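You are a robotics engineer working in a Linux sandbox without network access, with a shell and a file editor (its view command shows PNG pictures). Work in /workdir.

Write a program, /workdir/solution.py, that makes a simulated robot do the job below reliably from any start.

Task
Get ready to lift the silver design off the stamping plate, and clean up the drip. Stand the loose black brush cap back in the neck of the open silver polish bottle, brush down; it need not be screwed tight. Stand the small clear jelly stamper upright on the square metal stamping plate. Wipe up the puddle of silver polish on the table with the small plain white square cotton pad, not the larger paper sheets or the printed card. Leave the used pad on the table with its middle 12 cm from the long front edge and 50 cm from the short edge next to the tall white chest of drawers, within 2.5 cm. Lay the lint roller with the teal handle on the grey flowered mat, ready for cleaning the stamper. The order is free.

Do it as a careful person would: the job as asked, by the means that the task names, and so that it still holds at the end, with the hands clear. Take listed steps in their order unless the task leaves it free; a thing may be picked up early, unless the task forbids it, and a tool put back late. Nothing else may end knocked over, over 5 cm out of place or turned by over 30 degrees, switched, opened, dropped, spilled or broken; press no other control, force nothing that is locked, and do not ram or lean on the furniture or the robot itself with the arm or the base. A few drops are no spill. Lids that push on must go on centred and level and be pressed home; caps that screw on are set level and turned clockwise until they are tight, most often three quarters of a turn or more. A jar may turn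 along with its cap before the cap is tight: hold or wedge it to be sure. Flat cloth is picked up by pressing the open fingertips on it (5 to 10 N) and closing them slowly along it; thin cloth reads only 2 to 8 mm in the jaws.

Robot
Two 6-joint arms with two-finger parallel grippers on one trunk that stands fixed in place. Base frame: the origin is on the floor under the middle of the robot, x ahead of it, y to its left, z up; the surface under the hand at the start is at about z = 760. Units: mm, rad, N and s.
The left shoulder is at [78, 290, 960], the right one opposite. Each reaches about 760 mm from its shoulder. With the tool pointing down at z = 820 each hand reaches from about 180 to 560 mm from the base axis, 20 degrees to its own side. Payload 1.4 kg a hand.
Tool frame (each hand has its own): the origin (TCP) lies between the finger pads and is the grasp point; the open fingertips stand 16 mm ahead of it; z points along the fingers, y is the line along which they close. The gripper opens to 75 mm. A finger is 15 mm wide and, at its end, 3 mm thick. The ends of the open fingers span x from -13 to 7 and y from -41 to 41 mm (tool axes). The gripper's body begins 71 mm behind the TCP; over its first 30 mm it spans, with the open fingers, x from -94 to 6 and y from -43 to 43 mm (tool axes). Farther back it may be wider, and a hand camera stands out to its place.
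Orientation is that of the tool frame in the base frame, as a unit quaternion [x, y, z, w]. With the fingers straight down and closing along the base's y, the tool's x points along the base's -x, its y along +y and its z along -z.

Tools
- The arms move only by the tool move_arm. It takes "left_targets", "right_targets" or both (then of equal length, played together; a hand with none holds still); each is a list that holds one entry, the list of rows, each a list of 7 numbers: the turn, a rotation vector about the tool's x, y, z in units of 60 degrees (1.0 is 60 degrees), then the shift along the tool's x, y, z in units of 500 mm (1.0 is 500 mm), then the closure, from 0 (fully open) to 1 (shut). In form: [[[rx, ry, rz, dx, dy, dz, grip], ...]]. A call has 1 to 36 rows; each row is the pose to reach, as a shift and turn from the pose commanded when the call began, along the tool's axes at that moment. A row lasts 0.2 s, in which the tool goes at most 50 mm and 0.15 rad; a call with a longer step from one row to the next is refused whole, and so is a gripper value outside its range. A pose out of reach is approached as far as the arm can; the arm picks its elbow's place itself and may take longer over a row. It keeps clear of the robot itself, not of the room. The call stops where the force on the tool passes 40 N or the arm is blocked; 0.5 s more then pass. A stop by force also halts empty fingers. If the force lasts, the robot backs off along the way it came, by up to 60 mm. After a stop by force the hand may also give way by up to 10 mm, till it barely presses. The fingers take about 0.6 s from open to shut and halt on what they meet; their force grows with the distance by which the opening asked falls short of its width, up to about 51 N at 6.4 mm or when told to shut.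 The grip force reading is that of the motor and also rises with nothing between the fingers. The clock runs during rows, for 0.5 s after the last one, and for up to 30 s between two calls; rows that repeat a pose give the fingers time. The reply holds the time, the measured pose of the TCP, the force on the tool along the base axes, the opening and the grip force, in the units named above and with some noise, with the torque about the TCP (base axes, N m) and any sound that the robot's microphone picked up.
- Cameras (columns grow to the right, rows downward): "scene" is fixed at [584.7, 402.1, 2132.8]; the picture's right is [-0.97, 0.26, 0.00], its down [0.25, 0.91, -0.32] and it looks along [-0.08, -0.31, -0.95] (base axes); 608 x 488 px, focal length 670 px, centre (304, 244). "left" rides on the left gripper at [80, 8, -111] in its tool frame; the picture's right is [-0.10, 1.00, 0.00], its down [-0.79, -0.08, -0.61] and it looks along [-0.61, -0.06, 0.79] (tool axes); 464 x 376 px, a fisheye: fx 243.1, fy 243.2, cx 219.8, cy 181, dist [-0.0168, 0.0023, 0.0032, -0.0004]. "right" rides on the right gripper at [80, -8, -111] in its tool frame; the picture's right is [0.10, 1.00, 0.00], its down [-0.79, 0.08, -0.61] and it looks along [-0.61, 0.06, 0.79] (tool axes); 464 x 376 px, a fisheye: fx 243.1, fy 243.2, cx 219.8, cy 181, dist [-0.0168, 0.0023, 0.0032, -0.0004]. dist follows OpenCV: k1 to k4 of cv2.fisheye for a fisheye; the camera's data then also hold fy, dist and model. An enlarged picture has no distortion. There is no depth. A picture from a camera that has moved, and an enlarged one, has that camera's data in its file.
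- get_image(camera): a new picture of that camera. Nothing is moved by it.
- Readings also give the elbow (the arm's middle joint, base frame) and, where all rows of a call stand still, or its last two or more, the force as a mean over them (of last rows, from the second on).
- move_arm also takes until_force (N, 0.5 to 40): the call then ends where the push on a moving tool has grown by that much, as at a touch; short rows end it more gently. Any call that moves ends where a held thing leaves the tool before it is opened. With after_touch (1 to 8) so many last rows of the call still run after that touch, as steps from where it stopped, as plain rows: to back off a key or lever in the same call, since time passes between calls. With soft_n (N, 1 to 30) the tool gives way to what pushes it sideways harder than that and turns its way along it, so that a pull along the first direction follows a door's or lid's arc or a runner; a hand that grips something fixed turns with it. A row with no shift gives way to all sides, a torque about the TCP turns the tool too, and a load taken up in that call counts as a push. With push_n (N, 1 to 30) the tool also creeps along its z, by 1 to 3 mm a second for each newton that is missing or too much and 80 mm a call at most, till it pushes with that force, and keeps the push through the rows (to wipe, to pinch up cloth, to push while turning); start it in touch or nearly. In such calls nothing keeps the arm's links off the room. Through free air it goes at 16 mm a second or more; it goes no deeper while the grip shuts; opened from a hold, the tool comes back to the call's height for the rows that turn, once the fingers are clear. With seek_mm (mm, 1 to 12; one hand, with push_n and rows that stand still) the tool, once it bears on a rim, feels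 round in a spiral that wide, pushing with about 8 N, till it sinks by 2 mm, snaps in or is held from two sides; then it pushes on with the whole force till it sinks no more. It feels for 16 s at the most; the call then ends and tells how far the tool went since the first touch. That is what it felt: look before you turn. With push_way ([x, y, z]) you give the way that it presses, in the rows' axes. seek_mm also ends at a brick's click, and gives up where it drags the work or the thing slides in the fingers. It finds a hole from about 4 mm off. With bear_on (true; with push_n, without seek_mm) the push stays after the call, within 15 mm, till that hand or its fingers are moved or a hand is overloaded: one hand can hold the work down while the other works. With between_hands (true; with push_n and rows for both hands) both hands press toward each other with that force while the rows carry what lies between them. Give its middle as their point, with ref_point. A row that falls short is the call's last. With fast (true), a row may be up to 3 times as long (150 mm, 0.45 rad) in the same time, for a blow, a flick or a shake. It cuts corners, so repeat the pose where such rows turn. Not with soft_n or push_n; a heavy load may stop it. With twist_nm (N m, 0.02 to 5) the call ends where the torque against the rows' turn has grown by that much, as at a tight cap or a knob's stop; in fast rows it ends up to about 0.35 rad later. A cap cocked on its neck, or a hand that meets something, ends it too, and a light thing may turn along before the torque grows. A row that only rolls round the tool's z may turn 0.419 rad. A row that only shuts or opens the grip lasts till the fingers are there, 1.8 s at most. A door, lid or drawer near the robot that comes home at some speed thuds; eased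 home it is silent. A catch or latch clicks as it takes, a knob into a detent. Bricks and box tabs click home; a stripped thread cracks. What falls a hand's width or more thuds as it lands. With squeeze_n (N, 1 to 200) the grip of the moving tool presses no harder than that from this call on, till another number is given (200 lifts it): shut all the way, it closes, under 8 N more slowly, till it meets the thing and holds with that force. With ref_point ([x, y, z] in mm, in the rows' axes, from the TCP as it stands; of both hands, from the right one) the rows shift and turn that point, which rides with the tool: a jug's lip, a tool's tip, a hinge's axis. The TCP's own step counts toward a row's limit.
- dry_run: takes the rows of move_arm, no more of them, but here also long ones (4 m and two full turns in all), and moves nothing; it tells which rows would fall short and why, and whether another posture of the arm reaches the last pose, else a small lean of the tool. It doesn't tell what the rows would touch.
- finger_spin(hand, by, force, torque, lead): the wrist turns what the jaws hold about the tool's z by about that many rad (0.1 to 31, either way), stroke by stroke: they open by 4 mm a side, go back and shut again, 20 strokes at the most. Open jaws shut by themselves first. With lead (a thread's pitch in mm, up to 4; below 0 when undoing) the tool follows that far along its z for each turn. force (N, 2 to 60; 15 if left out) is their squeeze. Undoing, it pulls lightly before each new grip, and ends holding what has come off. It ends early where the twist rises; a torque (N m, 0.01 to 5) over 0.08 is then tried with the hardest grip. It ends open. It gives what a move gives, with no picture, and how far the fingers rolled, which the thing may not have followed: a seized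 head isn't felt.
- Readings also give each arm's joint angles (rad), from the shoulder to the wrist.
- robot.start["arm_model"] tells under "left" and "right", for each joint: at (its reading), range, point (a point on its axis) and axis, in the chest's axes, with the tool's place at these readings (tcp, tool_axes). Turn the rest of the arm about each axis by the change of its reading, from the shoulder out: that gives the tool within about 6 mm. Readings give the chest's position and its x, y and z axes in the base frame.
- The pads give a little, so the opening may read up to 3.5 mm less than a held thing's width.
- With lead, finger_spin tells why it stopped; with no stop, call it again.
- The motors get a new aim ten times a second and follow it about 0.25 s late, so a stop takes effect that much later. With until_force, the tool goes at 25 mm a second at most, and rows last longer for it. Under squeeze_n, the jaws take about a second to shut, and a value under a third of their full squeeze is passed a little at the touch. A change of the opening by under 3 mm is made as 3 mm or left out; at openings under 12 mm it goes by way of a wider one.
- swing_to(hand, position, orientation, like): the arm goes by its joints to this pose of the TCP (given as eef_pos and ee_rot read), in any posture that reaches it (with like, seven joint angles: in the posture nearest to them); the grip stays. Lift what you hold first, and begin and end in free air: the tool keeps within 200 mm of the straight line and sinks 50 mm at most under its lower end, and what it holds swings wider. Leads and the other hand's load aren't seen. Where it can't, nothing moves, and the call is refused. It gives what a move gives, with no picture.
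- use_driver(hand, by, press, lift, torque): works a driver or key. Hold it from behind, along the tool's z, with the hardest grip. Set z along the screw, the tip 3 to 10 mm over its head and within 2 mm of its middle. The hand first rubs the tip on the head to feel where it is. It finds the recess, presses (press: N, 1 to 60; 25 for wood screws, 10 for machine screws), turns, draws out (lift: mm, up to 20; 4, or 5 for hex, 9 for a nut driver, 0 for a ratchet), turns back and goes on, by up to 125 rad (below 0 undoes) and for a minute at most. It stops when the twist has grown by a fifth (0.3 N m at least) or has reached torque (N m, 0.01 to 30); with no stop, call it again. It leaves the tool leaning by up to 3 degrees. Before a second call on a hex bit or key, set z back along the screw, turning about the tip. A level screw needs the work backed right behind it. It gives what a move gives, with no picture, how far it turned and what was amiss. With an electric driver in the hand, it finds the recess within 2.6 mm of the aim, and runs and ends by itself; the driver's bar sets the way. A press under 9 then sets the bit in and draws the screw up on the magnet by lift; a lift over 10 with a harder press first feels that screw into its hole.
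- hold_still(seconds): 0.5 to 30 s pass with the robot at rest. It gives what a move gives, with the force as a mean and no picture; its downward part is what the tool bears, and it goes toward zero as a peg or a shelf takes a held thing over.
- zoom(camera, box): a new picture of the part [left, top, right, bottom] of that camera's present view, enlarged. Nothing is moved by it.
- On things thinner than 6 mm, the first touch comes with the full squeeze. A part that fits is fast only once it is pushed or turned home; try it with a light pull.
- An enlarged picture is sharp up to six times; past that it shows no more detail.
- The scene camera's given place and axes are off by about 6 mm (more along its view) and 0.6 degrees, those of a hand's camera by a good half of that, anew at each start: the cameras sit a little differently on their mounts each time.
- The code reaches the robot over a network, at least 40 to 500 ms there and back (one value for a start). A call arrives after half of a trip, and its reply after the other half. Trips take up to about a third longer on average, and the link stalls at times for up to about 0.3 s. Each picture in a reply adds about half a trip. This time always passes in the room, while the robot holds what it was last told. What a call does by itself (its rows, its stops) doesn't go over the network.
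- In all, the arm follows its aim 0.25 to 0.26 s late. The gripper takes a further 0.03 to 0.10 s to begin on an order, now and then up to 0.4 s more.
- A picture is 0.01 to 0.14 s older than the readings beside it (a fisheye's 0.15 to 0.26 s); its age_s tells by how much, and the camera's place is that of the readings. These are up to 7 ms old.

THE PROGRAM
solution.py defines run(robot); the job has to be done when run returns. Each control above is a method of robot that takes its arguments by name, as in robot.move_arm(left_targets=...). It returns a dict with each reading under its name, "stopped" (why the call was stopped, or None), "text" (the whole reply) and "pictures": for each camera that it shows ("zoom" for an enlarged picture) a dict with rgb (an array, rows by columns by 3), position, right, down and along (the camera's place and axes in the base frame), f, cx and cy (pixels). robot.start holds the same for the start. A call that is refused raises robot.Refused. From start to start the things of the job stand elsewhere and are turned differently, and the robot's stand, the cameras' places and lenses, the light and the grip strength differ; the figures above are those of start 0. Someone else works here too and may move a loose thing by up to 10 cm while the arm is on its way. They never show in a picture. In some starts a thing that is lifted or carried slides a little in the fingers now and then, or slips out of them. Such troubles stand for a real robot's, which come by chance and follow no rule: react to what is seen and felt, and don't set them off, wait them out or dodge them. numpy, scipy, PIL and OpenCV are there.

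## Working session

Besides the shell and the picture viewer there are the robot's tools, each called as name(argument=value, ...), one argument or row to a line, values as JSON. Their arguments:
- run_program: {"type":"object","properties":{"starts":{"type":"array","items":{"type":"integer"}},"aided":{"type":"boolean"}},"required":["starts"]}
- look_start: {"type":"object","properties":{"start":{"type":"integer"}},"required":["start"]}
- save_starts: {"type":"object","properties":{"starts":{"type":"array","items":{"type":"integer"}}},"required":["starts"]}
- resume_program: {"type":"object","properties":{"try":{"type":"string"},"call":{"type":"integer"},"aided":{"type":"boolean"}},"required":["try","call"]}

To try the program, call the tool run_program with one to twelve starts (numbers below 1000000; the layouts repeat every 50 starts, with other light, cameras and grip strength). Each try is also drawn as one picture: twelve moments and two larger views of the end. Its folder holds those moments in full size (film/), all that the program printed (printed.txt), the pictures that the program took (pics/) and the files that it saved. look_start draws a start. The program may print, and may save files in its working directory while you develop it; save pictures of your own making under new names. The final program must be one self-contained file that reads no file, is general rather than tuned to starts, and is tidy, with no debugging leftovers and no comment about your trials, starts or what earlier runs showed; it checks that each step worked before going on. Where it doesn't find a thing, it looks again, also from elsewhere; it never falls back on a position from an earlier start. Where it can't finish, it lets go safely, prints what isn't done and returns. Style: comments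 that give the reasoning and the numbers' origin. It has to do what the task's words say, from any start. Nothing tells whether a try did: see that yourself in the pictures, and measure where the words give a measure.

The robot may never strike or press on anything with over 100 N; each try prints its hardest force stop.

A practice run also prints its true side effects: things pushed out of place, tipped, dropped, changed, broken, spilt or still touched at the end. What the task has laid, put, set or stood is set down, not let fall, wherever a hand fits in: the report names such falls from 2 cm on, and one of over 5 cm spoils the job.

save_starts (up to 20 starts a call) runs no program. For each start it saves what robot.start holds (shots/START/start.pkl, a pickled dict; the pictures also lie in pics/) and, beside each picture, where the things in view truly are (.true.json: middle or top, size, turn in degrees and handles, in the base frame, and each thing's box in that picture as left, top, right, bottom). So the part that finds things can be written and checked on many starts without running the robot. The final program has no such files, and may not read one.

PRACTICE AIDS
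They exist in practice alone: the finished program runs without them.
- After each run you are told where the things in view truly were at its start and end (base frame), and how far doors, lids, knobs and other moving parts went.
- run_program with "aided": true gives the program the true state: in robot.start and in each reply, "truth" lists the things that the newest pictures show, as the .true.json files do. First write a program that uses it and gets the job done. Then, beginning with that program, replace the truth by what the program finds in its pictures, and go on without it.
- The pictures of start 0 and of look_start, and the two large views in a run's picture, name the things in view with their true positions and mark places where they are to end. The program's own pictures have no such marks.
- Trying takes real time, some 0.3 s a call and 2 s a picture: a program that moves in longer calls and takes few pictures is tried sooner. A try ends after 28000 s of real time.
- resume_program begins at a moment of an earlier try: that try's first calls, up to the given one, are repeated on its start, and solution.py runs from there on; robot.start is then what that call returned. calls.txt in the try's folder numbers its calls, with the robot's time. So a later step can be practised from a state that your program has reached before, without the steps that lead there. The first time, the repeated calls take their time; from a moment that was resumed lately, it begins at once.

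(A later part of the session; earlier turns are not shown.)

```bash
cd /workdir && grep -n -i "ERRAND\|SURVEY\|Could\|travelled\|fit the stamper" runs/053_start28/log.txt | cut -c1-420; grep -h "travelled" runs/053_*/log.txt | awk '{print $4"/"$6}' | tr '\n' ' '; grep -c "CAPPINCH" runs/053_*/log.txt;  grep -c "PADSLIDE" runs/053_*/log.txt
```

```text
1:[58] SURVEY open bottle [-121.9 -149.3] | plate [-9.1 12.5 36. ] | brush cap [-20.2 -20.3  24.7] | stamper [ 61.4 128.2] | lint roller [-249.4  146.9  139.9] | cotton pad [-248.8 -148.5    7.7] stands 3 puddles [1275] scores  bottle 0.67/0.29 capped 0.43/0.24 plate 0.37/0.24 cap 0.80/0.11 stamper 0.35/0.30 roller 1.10/0.36 pad 1.22/0.62 stand 0.82/0.72
2:[58] ERRAND the brush cap left cost 0.2 lean at place 54 grip [-11.9   0.  780.9] goal [-397.8 -868.1   57.2] 69
11:[82]   travelled, height 49 w 15.1
55:[176] SURVEY capped bottle [-122.3 -149. ] | plate [-8. 12. 36.] | stamper [ 61.3 128.2] | lint roller [-249.4  146.9  139.9] | cotton pad [-248.8 -148.5    7.7] stands 3 puddles [1176] scores  bottle 0.28/0.28 capped 0.80 plate 0.46/0.27 cap 0.13/-0.02 stamper 0.34/0.21 roller 1.10/0.37 pad 1.21/0.63 stand 0.82/0.73
56:[176] ERRAND the stamper left cost 0.2 lean at place 25 grip [  0.   0. 801.] goal [  -8.   12. -760.] -15
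57:[180]    fit the stamper moved [1.5 4.4] [] score 0.11 reach 3 camz 945
58:[180]    fit the stamper moved [8.6 8.1] [] score 0.15 reach 12 camz 945
59:[183] Could not stand the stamper on the plate this time: the stamper is not where it was
60:[199] SURVEY capped bottle [-122.3 -149.1] | plate [-8. 12. 36.] | lint roller [-249.4  146.9  139.9] | cotton pad [-248.8 -148.5    7.7] stands 3 puddles [1184] scores  bottle 0.30/0.29 capped 0.80 plate 0.60/0.25 cap 0.12/-0.02 stamper 0.26/0.20 roller 1.10/0.37 pad 1.21/0.62 stand 0.81/0.72
61:[244] Could not stand the stamper on the plate this time: the stamper is nowhere to be seen
62:[260] SURVEY capped bottle [-122.3 -149.1] | plate [-8. 12. 36.] | lint roller [-249.4  146.8  139.9] | cotton pad [-248.8 -148.5    7.7] stands 3 puddles [1176] scores  stamper 0.25/0.22 stamper 0.10/0.09 stamper 0.22/0.15 stamper 0.16/0.14 stamper 0.16/0.14 stamper 0.11/0.08 stamper 0.15/0.11 stamper 0.16/0.15 stamper 0.19/0.18 bottle 0.29/0.28 capped 0.78 plate 0.61/0.24 cap 0.15/-0.00 stamper 0.26/0.21 roller 
63:[260] ERRAND the lint roller left cost 0.9 lean at place 15 grip [-28.    0.  781.2] goal [ -13.7  110.1 -760. ] -142
72:[284]   travelled, height 41 w 16.2
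78:[321] SURVEY capped bottle [-122.2 -149.1] | plate [-8. 12. 36.] | stamper [ 0.  67.8] | lint roller [ -13.1  113.5 -142.4] | cotton pad [-248.8 -148.5    7.7] stands 3 puddles [1238] scores  bottle 0.28/0.28 capped 0.78 plate 0.56/0.26 cap 0.32/0.31 stamper 0.36/0.21 roller 0.86/0.29 pad 1.21/0.62 stand 0.84/0.73
125:[408] SURVEY capped bottle [-122.2 -149.1] | plate [-8. 12. 36.] | stamper [ 0.  67.8] | lint roller [ -13.   113.5 -142.4] | cotton pad [-295.1 -245.5    9. ] stands 3 puddles [43] scores  bottle 0.28/0.27 capped 0.80 plate 0.57/0.22 cap 0.35/0.32 stamper 0.35/0.21 roller 0.87/0.29 pad 0.99/0.62 stand 0.82/0.74
126:[408] ERRAND the stamper left cost 0.4 lean at place 15 grip [  0.   0. 801.] goal [  -8.   12. -760.] 15
127:[412]    fit the stamper moved [-0.1  0.3] [] score 0.31 reach 3 camz 960
128:[412]    fit the stamper moved [-0.2  0.2] [] score 0.31 reach 12 camz 960
130:[416]    fit the stamper moved [-0.1  0.1] [] score 0.33 reach 3 camz 928
135:[438]   travelled, height 64 w 32.5
142:[473] SURVEY capped bottle [-122.3 -149.1] | plate [-8.  11.9 36.2] | stamper [-11.8   8.9] | lint roller [ -13.2  113.5 -142.4] | cotton pad [-295.1 -245.5    9. ] stands 3 puddles [] scores  bottle 0.29/0.29 capped 0.80 plate 0.60/0.30 cap 0.37/0.27 stamper 0.40/0.20 roller 0.86/0.30 pad 0.99/0.62 stand 0.83/0.72
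44/15.1 14/31.7 76/16.3 60/16.0 24/32.3 98/16.3 22/15.0 7/32.3 37/16.3 49/15.1 41/16.2 64/32.5 29/15.2 14/32.2 98/15.5 40/15.1 11/32.5 63/15.6 39/15.1 11/32.0 79/16.2 45/15.0 16/32.1 42/16.5 runs/053_start23/log.txt:1
runs/053_start25/log.txt:0
runs/053_start26/log.txt:0
runs/053_start28/log.txt:0
runs/053_start29/log.txt:0
runs/053_start64/log.txt:1
runs/053_start67/log.txt:1
runs/053_start78/log.txt:1
runs/053_start23/log.txt:1
runs/053_start25/log.txt:1
runs/053_start26/log.txt:1
runs/053_start28/log.txt:1
runs/053_start29/log.txt:1
runs/053_start64/log.txt:1
runs/053_start67/log.txt:1
runs/053_start78/log.txt:1
```

```bash
cd /workdir && for d in runs/04[89]_* runs/05*_*; do grep SURVEY $d/log.txt | head -1 | grep -o " stamper [0-9.]*/[0-9.]*" | tail -1 | awk -v d=${d#runs/} '{printf "%s:%s ", substr(d,10), $2}'; done; echo; cat > t96.py <<'EOF'
import dev,numpy as np,cv2
from PIL import Image
M=dev.load();np.set_printoptions(precision=2,suppress=True,linewidth=220)
V=[v for v in dev.views('053_start28',M) if v.tag=='mat'];ns=sorted({v.extra['n'] for v in V});ims=[]
for n in ns[1:5]:
    vs=[v for v in V if v.extra['n']==n];c=vs[0].extra['centre'];P=M.Plan(vs,c,(143,210),.4,25)
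    cue=M.STAMPER.cue(P)
    print(n,[(np.round(x[:2]-c[:2]).tolist(),round(float(s),2)) for x,s in M.STAMPER.find(P,12)[:4]])
    for p in ([0,67.8],):
        x=c[:2]+p;k=tuple(((x-P.points[0,0,:2])/.4).astype(int));print('  true',M.STAMPER.fit(P.view,x,1,P)[1],cue[k])
    ims.append(P.view.rgb[250:700,550:1050])
Image.fromarray(np.vstack([np.hstack(ims[:2]),np.hstack(ims[2:])])).save('v/b.png')
EOF
python t96.py
```

```text
0:0.40/0.38 10:0.46/0.33 13:0.42/0.38 19:0.34/0.28 2:0.39/0.39 3:0.39/0.36 4:0.52/0.23 6:0.41/0.38 7:0.39/0.35 8:0.38/0.28 0:0.40/0.38 10:0.46/0.33 13:0.42/0.38 19:0.34/0.28 2:0.39/0.39 3:0.40/0.35 7:0.39/0.35 8:0.37/0.28 1:0.48/0.44 11:0.40/0.37 12:0.44/0.34 5:0.42/0.28 7:0.39/0.35 9:0.40/0.32 14:0.45/0.30 15:0.37/0.35 16:0.45/0.43 17:0.35/0.27 18:0.40/0.32 20:0.37/0.34 21:0.39/0.29 22:0.45/0.44 14:0.45/0.30 17:0.35/0.27 23:0.43/0.27 24:0.40/0.37 25:0.38/0.22 26:0.46/0.42 27:0.45/0.35 28:0.35/0.30 29:0.37/0.36 23:0.37/0.27 25:0.40/0.23 26:0.47/0.42 28:0.35/0.30 29:0.37/0.36 64:0.43/0.33 67:0.41/0.36 78:0.37/0.36 
176 [([61.0, 128.0], 0.34), ([-117.0, 164.0], 0.21), ([-121.0, 161.0], 0.19), ([57.0, 128.0], 0.17)]
  true 0.08626186 -0.19607238
199 [([-18.0, 79.0], 0.26), ([-117.0, 164.0], 0.2), ([-121.0, 161.0], 0.17), ([-27.0, -83.0], 0.15)]
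  true 0.07871111 -0.2
260 [([-18.0, 79.0], 0.26), ([-117.0, 164.0], 0.21), ([-121.0, 161.0], 0.17), ([-27.0, -83.0], 0.14)]
  true 0.088992625 -0.2
321 [([0.0, 68.0], 0.35), ([-117.0, 164.0], 0.21), ([-126.0, 114.0], 0.2), ([-121.0, 161.0], 0.2)]
  true 0.35333753 0.0
```

View /workdir/v/b.png

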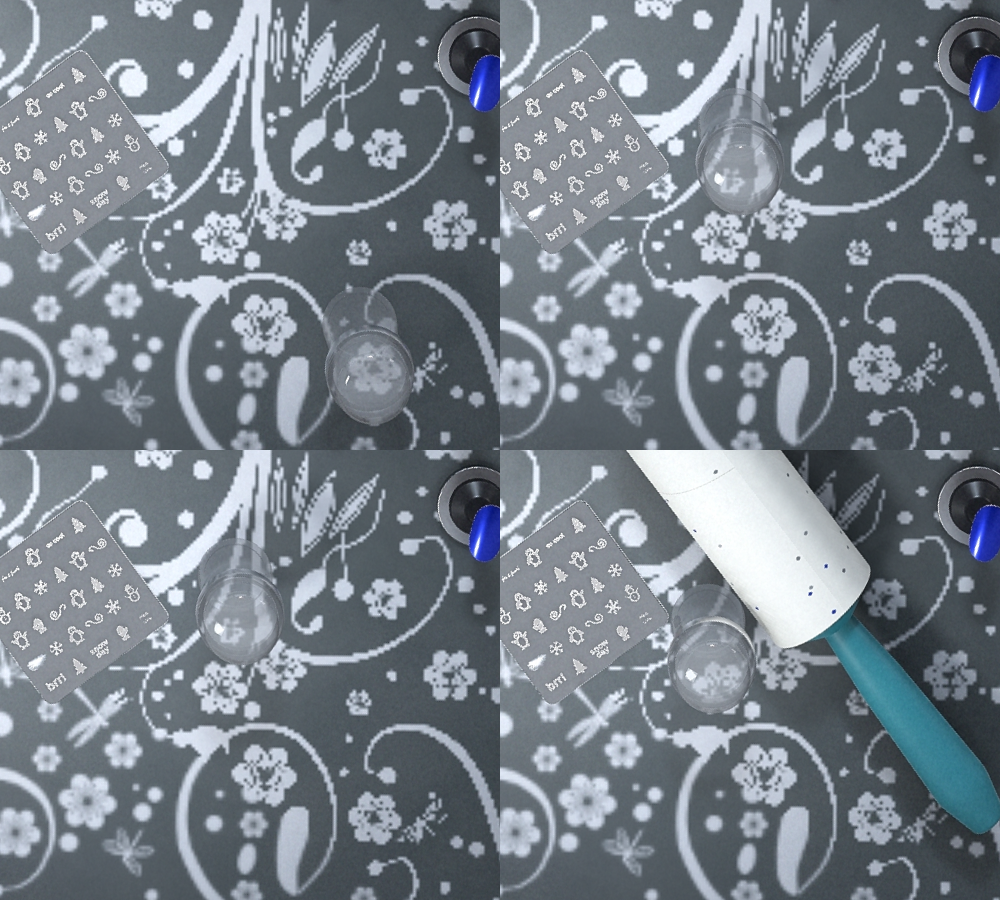

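```bash
cd /workdir && nproc && cat > t97.py <<'EOF'
import dev,numpy as np,glob,pickle,sys
from multiprocessing import Pool
M=dev.load();np.set_printoptions(precision=2,suppress=True,linewidth=220)
def one(run):
    V=[v for v in dev.views(run,M) if v.tag=='mat'];ns=sorted({v.extra['n'] for v in V});out=[]
    for n in sorted({ns[0],ns[min(1,len(ns)-1)],ns[-1]}):
        vs=[v for v in V if v.extra['n']==n];c=vs[0].extra['centre'];P=M.Plan(vs,c,(143,210),.4,25)
        F=[(x-c[:2],s) for x,s in M.STAMPER.find(P,12) if all(r.fit(P.view,x,6,P)[1]<max(.5,1.3*s) for r in (M.NAIL_STAND,M.BOTTLE,M.CAPPED))]
        other=[f for f in F if np.linalg.norm(f[0]-F[0][0])>20]
        out.append((run,n,round(float(F[0][1]),2),np.round(F[0][0]).tolist(),round(float(other[0][1]),2) if other else 0,np.round(other[0][0]).tolist() if other else 0))
    return out
if __name__=='__main__':
    runs={}
    for f in sorted(glob.glob('runs/04[89]*/views.pkl')+glob.glob('runs/05*/views.pkl')): runs[f.split('/')[1][4:]]=f.split('/')[1]
    with Pool(4) as p: R=sum(p.map(one,list(runs.values())),[])
    print(len(R));print('weakest true',sorted(R,key=lambda r:r[2])[:12]);print('best false',sorted(R,key=lambda r:-r[4])[:20])
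EOF
time OMP_NUM_THREADS=1 python t97.py
```

```text
2
98
weakest true [('048_start6', 576, 0.26, [-10.0, 11.0], 0.16, [-10.0, -76.0]), ('052_start27', 600, 0.26, [-12.0, 12.0], 0.18, [-56.0, -12.0]), ('053_start28', 473, 0.26, [-12.0, 9.0], 0.2, [-115.0, 165.0]), ('049_start13', 430, 0.27, [-8.0, 12.0], 0.15, [-18.0, -85.0]), ('049_start0', 381, 0.29, [-11.0, 12.0], 0.17, [-11.0, -76.0]), ('052_start17', 530, 0.29, [-10.0, 9.0], 0.22, [-105.0, 157.0]), ('053_start78', 435, 0.29, [-111.0, 163.0], 0.24, [-8.0, 13.0]), ('049_start10', 443, 0.3, [-10.0, 14.0], 0.24, [-108.0, 156.0]), ('048_start4', 444, 0.3, [-9.0, 14.0], 0.22, [-106.0, 157.0]), ('052_start24', 513, 0.3, [-12.0, 13.0], 0.16, [-10.0, -75.0]), ('053_start26', 480, 0.3, [-8.0, 10.0], 0.14, [-10.0, -81.0]), ('051_start18', 190, 0.31, [6.0, 92.0], 0.18, [-58.0, -6.0])]
best false [('051_start15', 56, 0.37, [5.0, 117.0], 0.35, [-103.0, 179.0]), ('053_start29', 52, 0.4, [107.0, 136.0], 0.35, [-107.0, 181.0]), ('053_start29', 155, 0.4, [107.0, 136.0], 0.35, [-107.0, 182.0]), ('051_start15', 169, 0.37, [5.0, 116.0], 0.34, [-103.0, 179.0]), ('052_start24', 58, 0.4, [50.0, 95.0], 0.32, [-103.0, -82.0]), ('051_start15', 471, 0.34, [-103.0, 179.0], 0.3, [-8.0, 9.0]), ('051_start21', 167, 0.41, [46.0, 108.0], 0.3, [-102.0, 164.0]), ('053_start78', 58, 0.37, [62.0, 128.0], 0.3, [-129.0, -140.0]), ('050_start12', 58, 0.44, [23.0, 181.0], 0.29, [-117.0, -108.0]), ('049_start8', 58, 0.38, [102.0, 60.0], 0.28, [-105.0, 161.0]), ('049_start8', 176, 0.38, [102.0, 60.0], 0.28, [-105.0, 161.0]), ('049_start8', 404, 0.33, [-10.0, 8.0], 0.28, [-104.0, 161.0]), ('051_start21', 473, 0.35, [-12.0, 11.0], 0.28, [-101.0, 163.0]), ('053_start29', 343, 0.36, [-107.0, 181.0], 0.28, [-8.0, 9.0]), ('053_start78', 179, 0.36, [62.0, 128.0], 0.28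, [-111.0, 163.0]), ('052_start17', 62, 0.35, [61.0, 142.0], 0.27, [-131.0, 51.0]), ('051_start21', 56, 0.39, [45.0, 107.0], 0.27, [-101.0, 164.0]), ('051_start18', 49, 0.32, [6.0, 92.0], 0.26, [-102.0, -120.0]), ('049_start10', 64, 0.33, [50.0, 84.0], 0.25, [-108.0, 156.0]), ('050_start9', 50, 0.33, [36.0, 90.0], 0.25, [-100.0, 13.0])]
real	1m30.243s
user	2m46.546s
sys	0m9.319s
```

```bash
cd /workdir && cat > t98.py <<'EOF'
import dev,numpy as np,glob,pickle,sys
from multiprocessing import Pool
M=dev.load();np.set_printoptions(precision=2,suppress=True,linewidth=220)
def one(run):
    V=[v for v in dev.views(run,M) if v.tag=='mat'];ns=sorted({v.extra['n'] for v in V});out=[]
    for n in sorted({ns[0],ns[min(1,len(ns)-1)],ns[min(2,len(ns)-1)],ns[-1]}):
        vs=[v for v in V if v.extra['n']==n];c=vs[0].extra['centre'];P=M.Plan(vs,c,(143,210),.4,25)
        out.append((run,n,{k:[(x-c[:2],float(s)) for x,s in getattr(M,k).find(P,16 if k=='STAMPER' else 8)] for k in ('STAMPER','NAIL_STAND','BOTTLE','CAPPED')}))
    return out
if __name__=='__main__':
    runs={}
    for f in sorted(glob.glob('runs/04[89]*/views.pkl')+glob.glob('runs/05*/views.pkl')): runs[f.split('/')[1][4:]]=f.split('/')[1]
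    with Pool(2) as p: R=sum(p.map(one,list(runs.values())),[])
    pickle.dump(R,open('v/rings.pkl','wb'))
EOF
time OMP_NUM_THREADS=1 python t98.py; cat > t99.py <<'EOF'
import pickle,numpy as np
R=pickle.load(open('v/rings.pkl','rb'));out=[];fr=[]
for run,n,F in R:
    rivals=[(x,s) for k in ('NAIL_STAND','BOTTLE','CAPPED') for x,s in F[k]]
    near=lambda x:max([s for y,s in rivals if np.linalg.norm(x-y)<26],default=0)
    C=[(x,s,near(x)) for x,s in F['STAMPER']]
    ok=[c for c in C if c[2]<max(.5,1.3*c[1])];t=ok[0];o=[c for c in ok if np.linalg.norm(c[0]-t[0])>20] or [(np.zeros(2),0,0)]
    out.append((run,n,round(t[1],2),t[0].round().tolist(),round(t[2],2),round(o[0][1],2),o[0][0].round().tolist(),round(o[0][2],2),[k for k,c in enumerate(C) if c is t][0]))
    fr+=[(round(c[2],2),round(c[1],2),run) for c in C if c[1]>.2 and c[2]>=max(.5,1.3*c[1])]
print(len(out));print('weak',sorted(out,key=lambda r:r[2])[:8]);print('false',sorted(out,key=lambda r:-r[5])[:10]);print('true as rival',sorted(out,key=lambda r:-r[4])[:6]);print('rank',sorted(r[-1] for r in out)[-10:]);print('weakest rivals',sorted(fr)[:12])
EOF
python t99.py
```

```text
129
weak [('048_start6', 252, 0.23, [-9.0, 9.0], 0, 0.16, [-10.0, -76.0], 0, 3), ('049_start13', 209, 0.24, [-8.0, 12.0], 0, 0.2, [-58.0, -13.0], 0.25, 1), ('053_start78', 435, 0.24, [-8.0, 13.0], 0.27, 0.2, [-62.0, -15.0], 0.29, 3), ('052_start27', 236, 0.25, [-12.0, 12.0], 0, 0.17, [-56.0, -12.0], 0.24, 2), ('048_start6', 576, 0.26, [-10.0, 11.0], 0.25, 0.16, [-10.0, -76.0], 0, 3), ('052_start27', 600, 0.26, [-12.0, 12.0], 0, 0.18, [-56.0, -12.0], 0.24, 2), ('053_start28', 199, 0.26, [-18.0, 79.0], 0.3, 0.15, [-27.0, -83.0], 0, 0), ('053_start28', 473, 0.26, [-12.0, 9.0], 0.31, 0.16, [-23.0, 100.0], 0, 0)]
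false [('052_start17', 62, 0.35, [61.0, 142.0], 0.39, 0.27, [-131.0, 51.0], 0.49, 0), ('050_start9', 50, 0.33, [36.0, 90.0], 0.31, 0.25, [-100.0, 13.0], 0.49, 1), ('051_start20', 397, 0.36, [-9.0, 10.0], 0.3, 0.24, [-55.0, -18.0], 0.28, 0), ('049_start13', 138, 0.42, [65.0, 107.0], 0.34, 0.22, [-58.0, -13.0], 0.25, 0), ('050_start9', 177, 0.32, [36.0, 90.0], 0.3, 0.21, [-56.0, -16.0], 0.31, 1), ('049_start13', 209, 0.24, [-8.0, 12.0], 0, 0.2, [-58.0, -13.0], 0.25, 1), ('050_start7', 169, 0.39, [7.0, 117.0], 0.32, 0.2, [-56.0, -15.0], 0.27, 0), ('050_start7', 215, 0.39, [7.0, 117.0], 0.33, 0.2, [-56.0, -15.0], 0.27, 0), ('050_start9', 213, 0.33, [36.0, 90.0], 0.31, 0.2, [-56.0, -16.0], 0.31, 1), ('050_start9', 234, 0.33, [36.0, 90.0], 0.31, 0.2, [-56.0, -16.0], 0.31, 2)]
true as rival [('052_start14', 61, 0.44, [95.0, 185.0], 0.46, 0.16, [-9.0, -91.0], 0, 0), ('052_start14', 192, 0.42, [95.0, 185.0], 0.46, 0.16, [-9.0, -91.0], 0, 0), ('052_start14', 239, 0.42, [95.0, 185.0], 0.46, 0.16, [-9.0, -91.0], 0, 0), ('052_start24', 166, 0.39, [50.0, 95.0], 0.42, 0.14, [-10.0, -75.0], 0, 0), ('050_start12', 186, 0.44, [23.0, 181.0], 0.41, 0.14, [-6.0, -77.0], 0, 0), ('050_start12', 224, 0.44, [23.0, 181.0], 0.41, 0.14, [-6.0, -77.0], 0, 0)]
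rank [2, 2, 2, 2, 2, 2, 2, 3, 3, 3]
weakest rivals [(0.51, 0.28, '053_start67'), (0.51, 0.3, '053_start67'), (0.55, 0.21, '051_start16'), (0.55, 0.26, '051_start18'), (0.55, 0.37, '051_start16'), (0.56, 0.24, '049_start8'), (0.56, 0.24, '051_start15'), (0.56, 0.25, '049_start3'), (0.57, 0.2, '053_start25'), (0.57, 0.21, '053_start25'), (0.57, 0.21, '053_start25'), (0.58, 0.22, '053_start25')]
real	2m35.441s
user	4m40.081s
sys	0m11.061s
```

```bash
cd /workdir && python - <<'EOF'
from ed import *
cut('f_survey.py','        for x, score in shape.find(plan, 12, self.left.get(shape)):','        if shape is CAP:','''        found = shape.find(plan, 16, self.left.get(shape))
        if shape is STAMPER:  # the rings of stands and bottles are like its own, but far clearer
            rings = [ring for rival in (NAIL_STAND, BOTTLE, CAPPED) for ring in rival.find(plan, 16)]
            found = [(x, score) for x, score in found
                     if all(np.linalg.norm(x - place) > 26 or rival < max(0.45, 1.3 * score) for place, rival in rings)]
        for x, score in found:
            if score > shape.least and self._credible(shape, x):
                self.places[shape] = x
                return

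    def _credible(self, shape, x):
        if shape is CAPPED:  # the other bottles have caps, too
            return self[BOTTLE] is None and CAPPED in self.left and np.linalg.norm(x - self.left[CAPPED]) < 110
''')
sub('e_things.py','Stamper("the stamper", 0.27,','Stamper("the stamper", 0.22,')
EOF
sed -n 28,52p src/f_survey.py; python - <<'EOF'
import sys;sys.path.insert(0,'/workdir')
import t78,time
t=time.time();J=t78.job('053_start29');print({k.name:v for k,v in J.survey.places.items()},J.survey.stands,time.time()-t)
EOF
```

```text
    def seek(self, shape, plan):
        """Notes the place at which a plan shows a thing, if it does."""
        found = shape.find(plan, 16, self.left.get(shape))
        if shape is STAMPER:  # the rings of stands and bottles are like its own, but far clearer
            rings = [ring for rival in (NAIL_STAND, BOTTLE, CAPPED) for ring in rival.find(plan, 16)]
            found = [(x, score) for x, score in found
                     if all(np.linalg.norm(x - place) > 26 or rival < max(0.45, 1.3 * score) for place, rival in rings)]
        for x, score in found:
            if score > shape.least and self._credible(shape, x):
                self.places[shape] = x
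                return

    def _credible(self, shape, x):
        if shape is CAPPED:  # the other bottles have caps, too
            return self[BOTTLE] is None and CAPPED in self.left and np.linalg.norm(x - self.left[CAPPED]) < 110
        if shape is CAP:
            return self[CAPPED] is None
        if shape is PLATE:  # a corner of the mat has two of its sides
            return self.on_mat(lifted(x, MAT_Z), 36)
        return shape is not PAD or not self.on_mat(lifted(x, MAT_Z), 0)  # the sheets lie on the mat

    def _stands(self, earlier):
        """Those in sight, and those that a fallen roller may hide."""
        roller = [] if self[ROLLER] is None else ROLLER.blocks(self[ROLLER])
{'the open bottle': array([ 509.14, -125.94]), 'the plate': array([598.14,  65.76,   0.64]), 'the stamper': array([714.04, 190.76]), 'the lint roller': array([419.1 , 403.32,   1.59]), 'the cotton pad': array([359.04, -96.43,   0.14])} [array([558.44, 228.66]), array([491.54, 168.46]), array([498.34, 223.46])] 17.734750509262085
```

```bash
cd /workdir && python - <<'EOF'
import glob,re,collections
S=collections.defaultdict(list)
for f in sorted(glob.glob('runs/04[89]*/log.txt')+glob.glob('runs/05*/log.txt')):
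    L=[l for l in open(f) if 'SURVEY' in l]
    for i,l in enumerate(L):
        sc=l.split('scores')[1]
        for k in ('bottle','capped','plate','cap','roller','pad','stand'):
            m=re.findall(r' %s (-?[\d.]+)(?:/(-?[\d.]+))?'%k,sc)
            if m: a,b=m[0] if k in('bottle','capped') and 'SURVEY' in l and i==0 else m[-1];S[k,i==0,'capped' in l.split('scores')[0]].append((float(a),float(b or 0),f[5:-8]))
for k in sorted(S):
    v=S[k];print(k,len(v),'low',[(a,r[:3]+'_'+r[9:]) for a,b,r in sorted(v)[:4]],'high',max(v)[0],'2nd',sorted(b for a,b,r in v)[-3:])
EOF
```

```text
('bottle', False, False) 19 low [(0.3, '048_0'), (0.31, '048_0'), (0.31, '048_0'), (0.31, '048_0')] high 0.65 2nd [0.29, 0.3, 0.31]
('bottle', False, True) 255 low [(0.27, '049_13'), (0.27, '050_5'), (0.27, '050_5'), (0.27, '051_15')] high 0.41 2nd [0.35, 0.36, 0.36]
('bottle', True, False) 49 low [(0.49, '051_17'), (0.49, '052_17'), (0.49, '050_9'), (0.51, '053_67')] high 0.74 2nd [0.34, 0.38, 0.38]
('cap', False, False) 19 low [(0.47, '051_20'), (0.75, '048_7'), (0.75, '048_7'), (0.75, '048_0')] high 0.87 2nd [0.52, 0.52, 0.52]
('cap', False, True) 255 low [(0.1, '052_28'), (0.12, '053_28'), (0.12, '052_28'), (0.12, '052_28')] high 0.66 2nd [0.61, 0.61, 0.61]
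('cap', True, False) 49 low [(0.57, '052_29'), (0.57, '053_29'), (0.66, '048_4'), (0.69, '050_5')] high 0.96 2nd [0.43, 0.54, 0.55]
('capped', False, False) 19 low [(0.37, '048_7'), (0.38, '048_7'), (0.38, '048_0'), (0.38, '048_0')] high 0.96 2nd [0.36, 0.36, 0.36]
('capped', False, True) 255 low [(0.38, '048_13'), (0.38, '048_13'), (0.38, '048_13'), (0.38, '048_13')] high 0.96 2nd [0.45, 0.45, 0.45]
('capped', True, False) 49 low [(0.31, '051_17'), (0.31, '052_17'), (0.37, '051_15'), (0.38, '048_0')] high 0.64 2nd [0.44, 0.44, 0.45]
('pad', False, False) 19 low [(0.63, '048_8'), (0.83, '048_0'), (0.92, '048_0'), (1.07, '048_7')] high 1.3 2nd [0.78, 0.78, 0.78]
('pad', False, True) 255 low [(0.62, '048_3'), (0.75, '052_17'), (0.75, '049_3'), (0.77, '049_3')] high 1.5 2nd [0.79, 0.81, 0.81]
('pad', True, False) 49 low [(1.2, '053_78'), (1.21, '052_17'), (1.22, '051_17'), (1.22, '051_21')] high 1.31 2nd [0.79, 0.81, 0.81]
('plate', False, False) 19 low [(0.8, '048_0'), (0.81, '048_0'), (0.82, '048_0'), (0.83, '048_0')] high 1.32 2nd [0.41, 0.41, 0.46]
('plate', False, True) 255 low [(0.43, '052_28'), (0.44, '052_28'), (0.45, '052_28'), (0.46, '053_28')] high 1.42 2nd [0.52, 0.57, 0.58]
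('plate', True, False) 49 low [(0.37, '053_28'), (0.4, '052_28'), (0.87, '049_7'), (0.88, '052_27')] high 1.15 2nd [0.4, 0.4, 0.42]
('roller', False, False) 19 low [(0.85, '048_0'), (0.85, '048_0'), (0.85, '048_0'), (0.86, '048_7')] high 1.03 2nd [0.37, 0.37, 0.37]
('roller', False, True) 255 low [(0.61, '052_29'), (0.7, '049_10'), (0.7, '049_10'), (0.72, '053_25')] high 1.13 2nd [0.38, 0.39, 0.39]
('roller', True, False) 49 low [(0.83, '048_10'), (0.83, '049_10'), (0.83, '051_21'), (0.85, '051_17')] high 1.13 2nd [0.38, 0.38, 0.38]
('stand', False, False) 19 low [(0.58, '048_8'), (0.58, '048_8'), (0.59, '048_8'), (0.59, '048_8')] high 0.89 2nd [0.79, 0.8, 0.8]
('stand', False, True) 255 low [(0.57, '052_25'), (0.58, '052_25'), (0.58, '053_25'), (0.58, '053_25')] high 0.93 2nd [0.9, 0.9, 0.9]
('stand', True, False) 49 low [(0.58, '052_25'), (0.58, '053_25'), (0.59, '048_8'), (0.59, '049_8')] high 0.92 2nd [0.86, 0.87, 0.88]
```

```bash
cd /workdir && grep -h "Could not" runs/04[4-9]*/printed.txt runs/05*/printed.txt | cut -c1-130 | sort | uniq -c | sort -rn | head -30; cat > t100.py <<'EOF'
import dev,numpy as np,glob,pickle,sys
from multiprocessing import Pool
M=dev.load();np.set_printoptions(precision=2,suppress=True,linewidth=220)
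def one(run):
    V=[v for v in dev.views(run,M) if v.tag=='mat'];ns=sorted({v.extra['n'] for v in V});out=[]
    L=[l for l in open(f'runs/{run}/log.txt') if 'SURVEY' in l]
    for n,l in list(zip(ns,L))[:3]:
        if 'brush cap' not in l and n!=ns[0]: continue
        vs=[v for v in V if v.extra['n']==n];c=vs[0].extra['centre'];P=M.Plan(vs,c,(143,210),.4,25)
        x,s=M.CAP.find(P,8)[0];a=M.CAP.fit(P.view,x,1.6,P)[1];b=M.CAP.fit(P.view,x+[0,0,np.pi],1.6,P)[1]
        out.append((round(float(a-b),2),run[9:],n,np.round(x[:2]-c[:2]).tolist(),round(np.degrees(x[2]))))
    return out
if __name__=='__main__':
    runs={}
    for f in sorted(glob.glob('runs/04[89]*/views.pkl')+glob.glob('runs/05*/views.pkl')): runs[f.split('/')[1][4:]]=f.split('/')[1]
    with Pool(2) as p: R=sum(p.map(one,list(runs.values())),[])
    print(len(R),sorted(R)[:8]);print([r for r in R if abs(r[3][0]+20)>6])
EOF
OMP_NUM_THREADS=1 python t100.py
```

```text
     16 Could not wipe up the puddle this time: the table's corner is not to be seen
     15 Could not leave the pad at its place this time: the table's corner is not to be seen
      6 Could not wipe up the puddle this time: the pad does not follow the fingers
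      6 Could not stand the brush cap in the bottle this time: the brush cap is not to be seen on the bottle
      5 Could not stand the stamper on the plate this time: the stamper is not where it was
      4 Could not stand the stamper on the plate this time: neither arm can take the stamper to its place
      3 Could not wipe up the puddle this time: neither arm can slide the pad along its way
      3 Could not stand the stamper on the plate this time: the stamper is nowhere to be seen
      2 Could not wipe up the puddle this time: the cotton pad is not where it was
      2 Could not stand the stamper on the plate this time: the left hand does not get to where it is sent
      2 Could not stand the brush cap in the bottle this time: the open bottle is not where it was
      2 Could not stand the brush cap in the bottle this time: neither arm can take the brush cap to its place
      2 Could not leave the pad at its place this time: the right arm was stopped: out of reach
      2 Could not lay the lint roller on the mat this time: neither arm can take the lint roller to its place
      1 Could not wipe up the puddle this time: the left arm was stopped: stopped in row 2 (left hand): the force on the tool passed its l
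      1 Could not wipe up the puddle this time: the left arm was stopped: out of reach
      1 Could not stand the brush cap in the bottle this time: the open bottle is nowhere to be seen
      1 Could not stand the brush cap in the bottle this time: the brush cap is not in the fingers as it should be
      1 Could not leave the pad at its place this time: the left arm was stopped: out of reach
      1 Could not lay the lint roller on the mat this time: the left hand does not get to where it is sent
      1 Could not lay the lint roller on the mat this time: the left arm was stopped: stopped in row 9 (left hand): the held thing left th
33 [(-0.12, '15', 56, [-22.0, -21.0], 24), (-0.09, '29', 52, [-20.0, -20.0], 25), (-0.05, '12', 58, [-20.0, -21.0], 26), (-0.02, '0', 46, [-20.0, -21.0], 25), (-0.01, '24', 58, [-20.0, -20.0], 25), (-0.01, '6', 58, [-20.0, -20.0], 25), (0.0, '18', 49, [-20.0, -21.0], 25), (0.01, '21', 56, [-20.0, -20.0], 25)]
[]
```

```bash
cd /workdir && cat > t101.py <<'EOF'
import dev,numpy as np,glob,pickle,sys,cv2
from multiprocessing import Pool
M=dev.load();np.set_printoptions(precision=2,suppress=True,linewidth=220)
def one(run):
    A=dev.views(run,M);V=[v for v in A if v.tag=='mat'];n=V[0].extra['n']
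    vs=[v for v in V if v.extra['n']==n];c=vs[0].extra['centre'];P=M.Plan(vs,c+[-20,-20,0],(70,70),.4,25)
    near=np.linalg.norm(P.points[...,:2]-c[:2]-[-20,-20.5],axis=-1)<5
    sc=[max(P.scan(M.CAP.lines(np.array([0,0,np.radians(a)]),1e4*M.UP))[near].max() for a in (h-6,h,h+6)) for h in (24,204)]
    F=[v for v in A if v.tag=='fit' and v.extra['name']==M.CAP.name]
    hs=[]
    for v in F[1:3]:
        x=v.extra['x'];hs+=[v.extra['score'],M.CAP.fit(v,x+[0,0,np.pi],3)[1]]
    im=np.hstack([P.view.rgb[150:330,150:330],cv2.resize(F[1].rgb,(180,180),interpolation=cv2.INTER_AREA)]) if F else None
    return round(float(sc[0]-sc[1]),2),run[9:],np.round(hs,2).tolist(),im
if __name__=='__main__':
    runs={}
    for f in sorted(glob.glob('runs/04[89]*/views.pkl')+glob.glob('runs/05*/views.pkl')): runs[f.split('/')[1][4:]]=f.split('/')[1]
    with Pool(2) as p: R=p.map(one,list(runs.values()))
    R.sort(key=lambda r:r[0]);print([r[:3] for r in R])
    from PIL import Image
    I=[r[3] for r in R if r[3] is not None][:9];Image.fromarray(np.vstack([np.hstack(I[i:i+3]) for i in (0,3,6)])).save('v/b.png')
EOF
OMP_NUM_THREADS=1 python t101.py
```

```text
[(0.02, '18', [0.5899999737739563, 0.4000000059604645, 0.5299999713897705, 0.3799999952316284]), (0.03, '0', [0.4399999976158142, 0.2800000011920929, 0.44999998807907104, 0.30000001192092896]), (0.03, '29', [0.5699999928474426, 0.3499999940395355, 0.5899999737739563, 0.36000001430511475]), (0.04, '5', [0.5, 0.33000001311302185, 0.5600000023841858, 0.3700000047683716]), (0.05, '7', [0.550000011920929, 0.3799999952316284, 0.49000000953674316, 0.4099999964237213]), (0.05, '15', [0.6000000238418579, 0.4099999964237213, 0.5199999809265137, 0.36000001430511475]), (0.06, '11', [0.47999998927116394, 0.3199999928474426, 0.5099999904632568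, 0.3799999952316284]), (0.06, '12', [0.41999998688697815, 0.3199999928474426, 0.46000000834465027, 0.3199999928474426]), (0.06, '23', [0.4099999964237213, 0.27000001072883606, 0.4699999988079071, 0.36000001430511475]), (0.06, '27', [0.6399999856948853, 0.4300000071525574, 0.5199999809265137, 0.4300000071525574]), (0.07, '10', [0.5699999928474426, 0.38999998569488525, 0.5899999737739563, 0.44999998807907104]), (0.07, '13', [0.5799999833106995, 0.3799999952316284, 0.5299999713897705, 0.3700000047683716]), (0.07, '21', [0.6399999856948853, 0.4099999964237213, 0.6000000238418579, 0.3700000047683716]), (0.08, '4', [0.6000000238418579, 0.4000000059604645, 0.5099999904632568, 0.3700000047683716]), (0.08, '6', [0.6399999856948853, 0.4099999964237213, 0.5400000214576721, 0.3700000047683716]), (0.08, '24', [0.44999998807907104, 0.3100000023841858, 0.4699999988079071, 0.3400000035762787]), (0.08, '25', [0.36000001430511475, 0.2800000011920929, 0.4099999964237213, 0.3199999928474426]), (0.09, '3', [0.41999998688697815, 0.30000001192092896, 0.46000000834465027, 0.38999998569488525]), (0.09, '28', [0.47999998927116394, 0.3199999928474426, 0.5099999904632568, 0.38999998569488525]), (0.1, '22', [0.5400000214576721, 0.3400000035762787, 0.5400000214576721, 0.3799999952316284]), (0.11, '2', [0.5899999737739563, 0.4099999964237213, 0.5899999737739563, 0.4300000071525574]), (0.11, '1', [0.5699999928474426, 0.3799999952316284, 0.5799999833106995, 0.3700000047683716]), (0.11, '9', [0.5699999928474426, 0.38999998569488525, 0.550000011920929, 0.38999998569488525]), (0.11, '26', [0.6200000047683716, 0.4099999964237213, 0.5799999833106995, 0.41999998688697815]), (0.11, '67', [0.6000000238418579, 0.4099999964237213, 0.5899999737739563, 0.38999998569488525]), (0.12, '19', [0.6200000047683716, 0.4000000059604645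, 0.5899999737739563, 0.4000000059604645]), (0.12, '8', [0.6299999952316284, 0.4099999964237213, 0.5600000023841858, 0.4099999964237213]), (0.12, '14', [0.6000000238418579, 0.41999998688697815, 0.5400000214576721, 0.4099999964237213]), (0.12, '16', [0.4699999988079071, 0.30000001192092896, 0.47999998927116394, 0.36000001430511475]), (0.12, '17', [0.5799999833106995, 0.38999998569488525, 0.5299999713897705, 0.3700000047683716]), (0.12, '64', [0.5899999737739563, 0.38999998569488525, 0.5099999904632568, 0.3799999952316284]), (0.13, '78', [0.44999998807907104, 0.28999999165534973, 0.5400000214576721, 0.4099999964237213]), (0.14, '20', [0.4300000071525574, 0.30000001192092896, 0.47999998927116394, 0.36000001430511475])]
```

View /workdir/v/b.png

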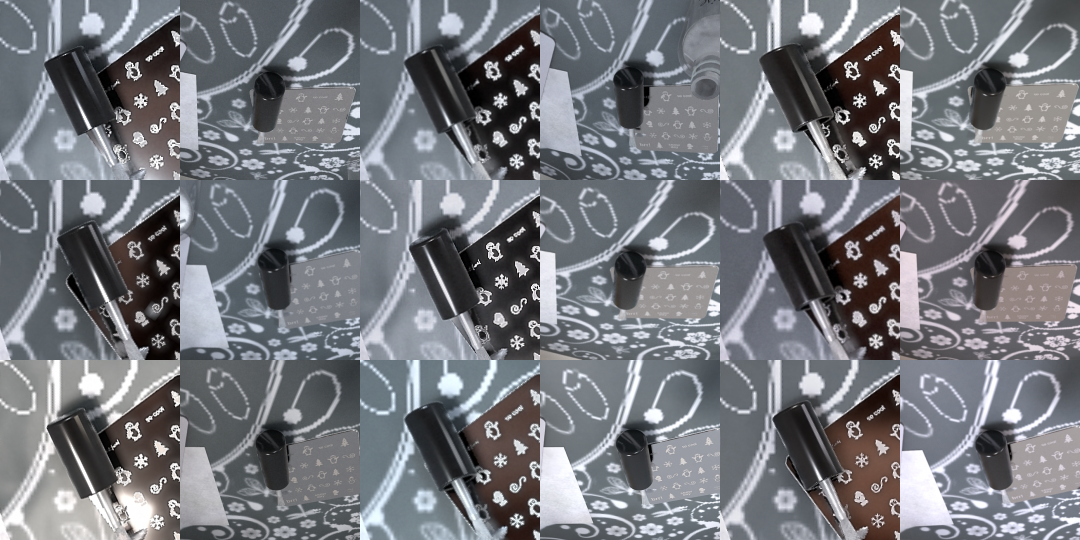

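```bash
cd /workdir && cat > t102.py <<'EOF'
from t93 import *
def stem(P,x):
    pts=M.grid(M.lifted(x,770.)+25*M.heading(x[2]),(7,4),.5,x[2]).transpose(1,0,2)
    al=P.along(pts).mean(1);rel=P.view.sample(pts,P.relief)
    bright=np.percentile(rel,15,axis=1)
    return al.mean(),al[:8].max()+al[9:].max(),bright[4:13].max()
R=[]
for run,n,c,P in data():
    F=M.CAP.find(P,3)
    x,s=F[0]
    if s<.5 or np.linalg.norm(x[:2]-c[:2]-[-20,-20])>5: continue
    R.append((*stem(P,x),*stem(P,x+[0,0,np.pi])))
    last=P,c
R=np.array(R);print(len(R));print('true min',R[:,:3].min(0),'med',np.median(R[:,:3],0));print('flip max',R[:,3:].max(0));print('margin',(R[:,:3]-R[:,3:]).min(0))
P,c=last;g=np.random.default_rng(0);Q=np.array([stem(P,np.r_[c[:2]+[-9,12]+g.uniform(-60,60,2),g.uniform(0,6.3)]) for _ in range(1000)]);print('random 90/97/99',np.percentile(Q,[90,97,99],axis=0))
S=lambda a:a[:,1]+a[:,2];print(S(R).min(),np.median(S(R)),np.percentile(S(Q),[90,97,99]))
EOF
python t102.py
```

```text
21
true min [0.22 1.   0.55] med [0.33 1.76 0.7 ]
flip max [0.21 0.6  0.23]
margin [0.07 0.52 0.38]
random 90/97/99 [[0.11 0.55 0.35]
 [0.23 0.84 0.5 ]
 [0.28 1.13 0.6 ]]
1.5789899 2.5001547 [0.68 1.13 1.41]
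```

```bash
cd /workdir && python - <<'EOF'
from ed import *
sub('e_things.py','''        return score + along.mean() + 2 * np.minimum(along, 0).mean()  # its shading runs lengthwise
''','''        return score + along.mean() + 2 * np.minimum(along, 0).mean()  # its shading runs lengthwise

    def stem(self, plan, x):
        """Over 1.5 where a bright strip with two clear edges goes on from the body; elsewhere mostly under 0.7."""
        strip = grid(lifted(x, self.z) + 25 * heading(x[2]), (7, 4), 0.5, x[2]).transpose(1, 0, 2)
        edges = plan.along(strip).mean(1)
        bright = np.percentile(plan.view.sample(strip, plan.relief), 15, axis=1)
        return edges[:8].max() + edges[9:].max() + bright[4:13].max()

    def find(self, plan, count=8, expected=None):
        """Its body fits either way round, so the stem decides."""
        found = [(way, score + 0.1 * self.stem(plan, way))
                 for x, score in super().find(plan, count, expected) for way in (x, x + [0, 0, np.pi])]
        return sorted(found, key=lambda f: -f[1])
''')
sub('e_things.py','LyingCap("the brush cap", 0.6,','LyingCap("the brush cap", 0.68,')
EOF
cat > t103.py <<'EOF'
import dev,numpy as np,glob
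from multiprocessing import Pool
M=dev.load()
def one(run):
    V=[v for v in dev.views(run,M) if v.tag=='mat'];n=V[0].extra['n']
    vs=[v for v in V if v.extra['n']==n];c=vs[0].extra['centre'];P=M.Plan(vs,c,(143,210),.4,25)
    F=M.CAP.find(P,16);x,s=F[0]
    return round(float(s),2),round(float(max(t for y,t in F if np.linalg.norm(y[:2]-x[:2])>10)),2),int(np.linalg.norm(x[:2]-c[:2]-[-20,-20])),round(np.degrees(x[2])%360),run[9:]
if __name__=='__main__':
    runs={}
    for f in sorted(glob.glob('runs/04[89]*/views.pkl')+glob.glob('runs/05*/views.pkl')): runs[f.split('/')[1][4:]]=f.split('/')[1]
    with Pool(2) as p: R=p.map(one,list(runs.values()))
    print(sorted(R)[:6],sorted(R,key=lambda r:-r[1])[:4],max(r[2] for r in R),{r[3] for r in R})
EOF
OMP_NUM_THREADS=1 python t103.py
```

```text
[(0.8, 0.48, 2, 24, '15'), (0.91, 0.46, 0, 25, '29'), (0.92, 0.38, 0, 25, '4'), (0.92, 0.53, 0, 25, '0'), (0.94, 0.43, 0, 25, '24'), (0.95, 0.41, 0, 25, '6')] [(1.13, 0.61, 0, 24, '64'), (1.12, 0.6, 0, 25, '22'), (1.0, 0.59, 0, 25, '21'), (1.1, 0.58, 0, 24, '9')] 2 {24, 25, 26}
```

```bash
cd /workdir && python - <<'EOF'
from ed import *
sub('h_job.py','    TRIES = 4\n','    TRIES = 6\n')
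sub('h_job.py','''            except (Trouble, self.robot.Refused) as trouble:
                print(f"Could''','''            except (Trouble, self.robot.Refused, ValueError) as trouble:  # the last: a fit had nothing to go on
                print(f"Could''')
sub('h_job.py','''    except (Trouble, robot.Refused) as trouble:''','''    except (Trouble, robot.Refused, ValueError) as trouble:''')
EOF
echo '{"tries":6}' > opts.json; python -c "import dev;dev.load()"; cp -r src src_054; df -h /workdir | tail -1
```

```text
/dev/vda        252G   18G   64G  22% /
```

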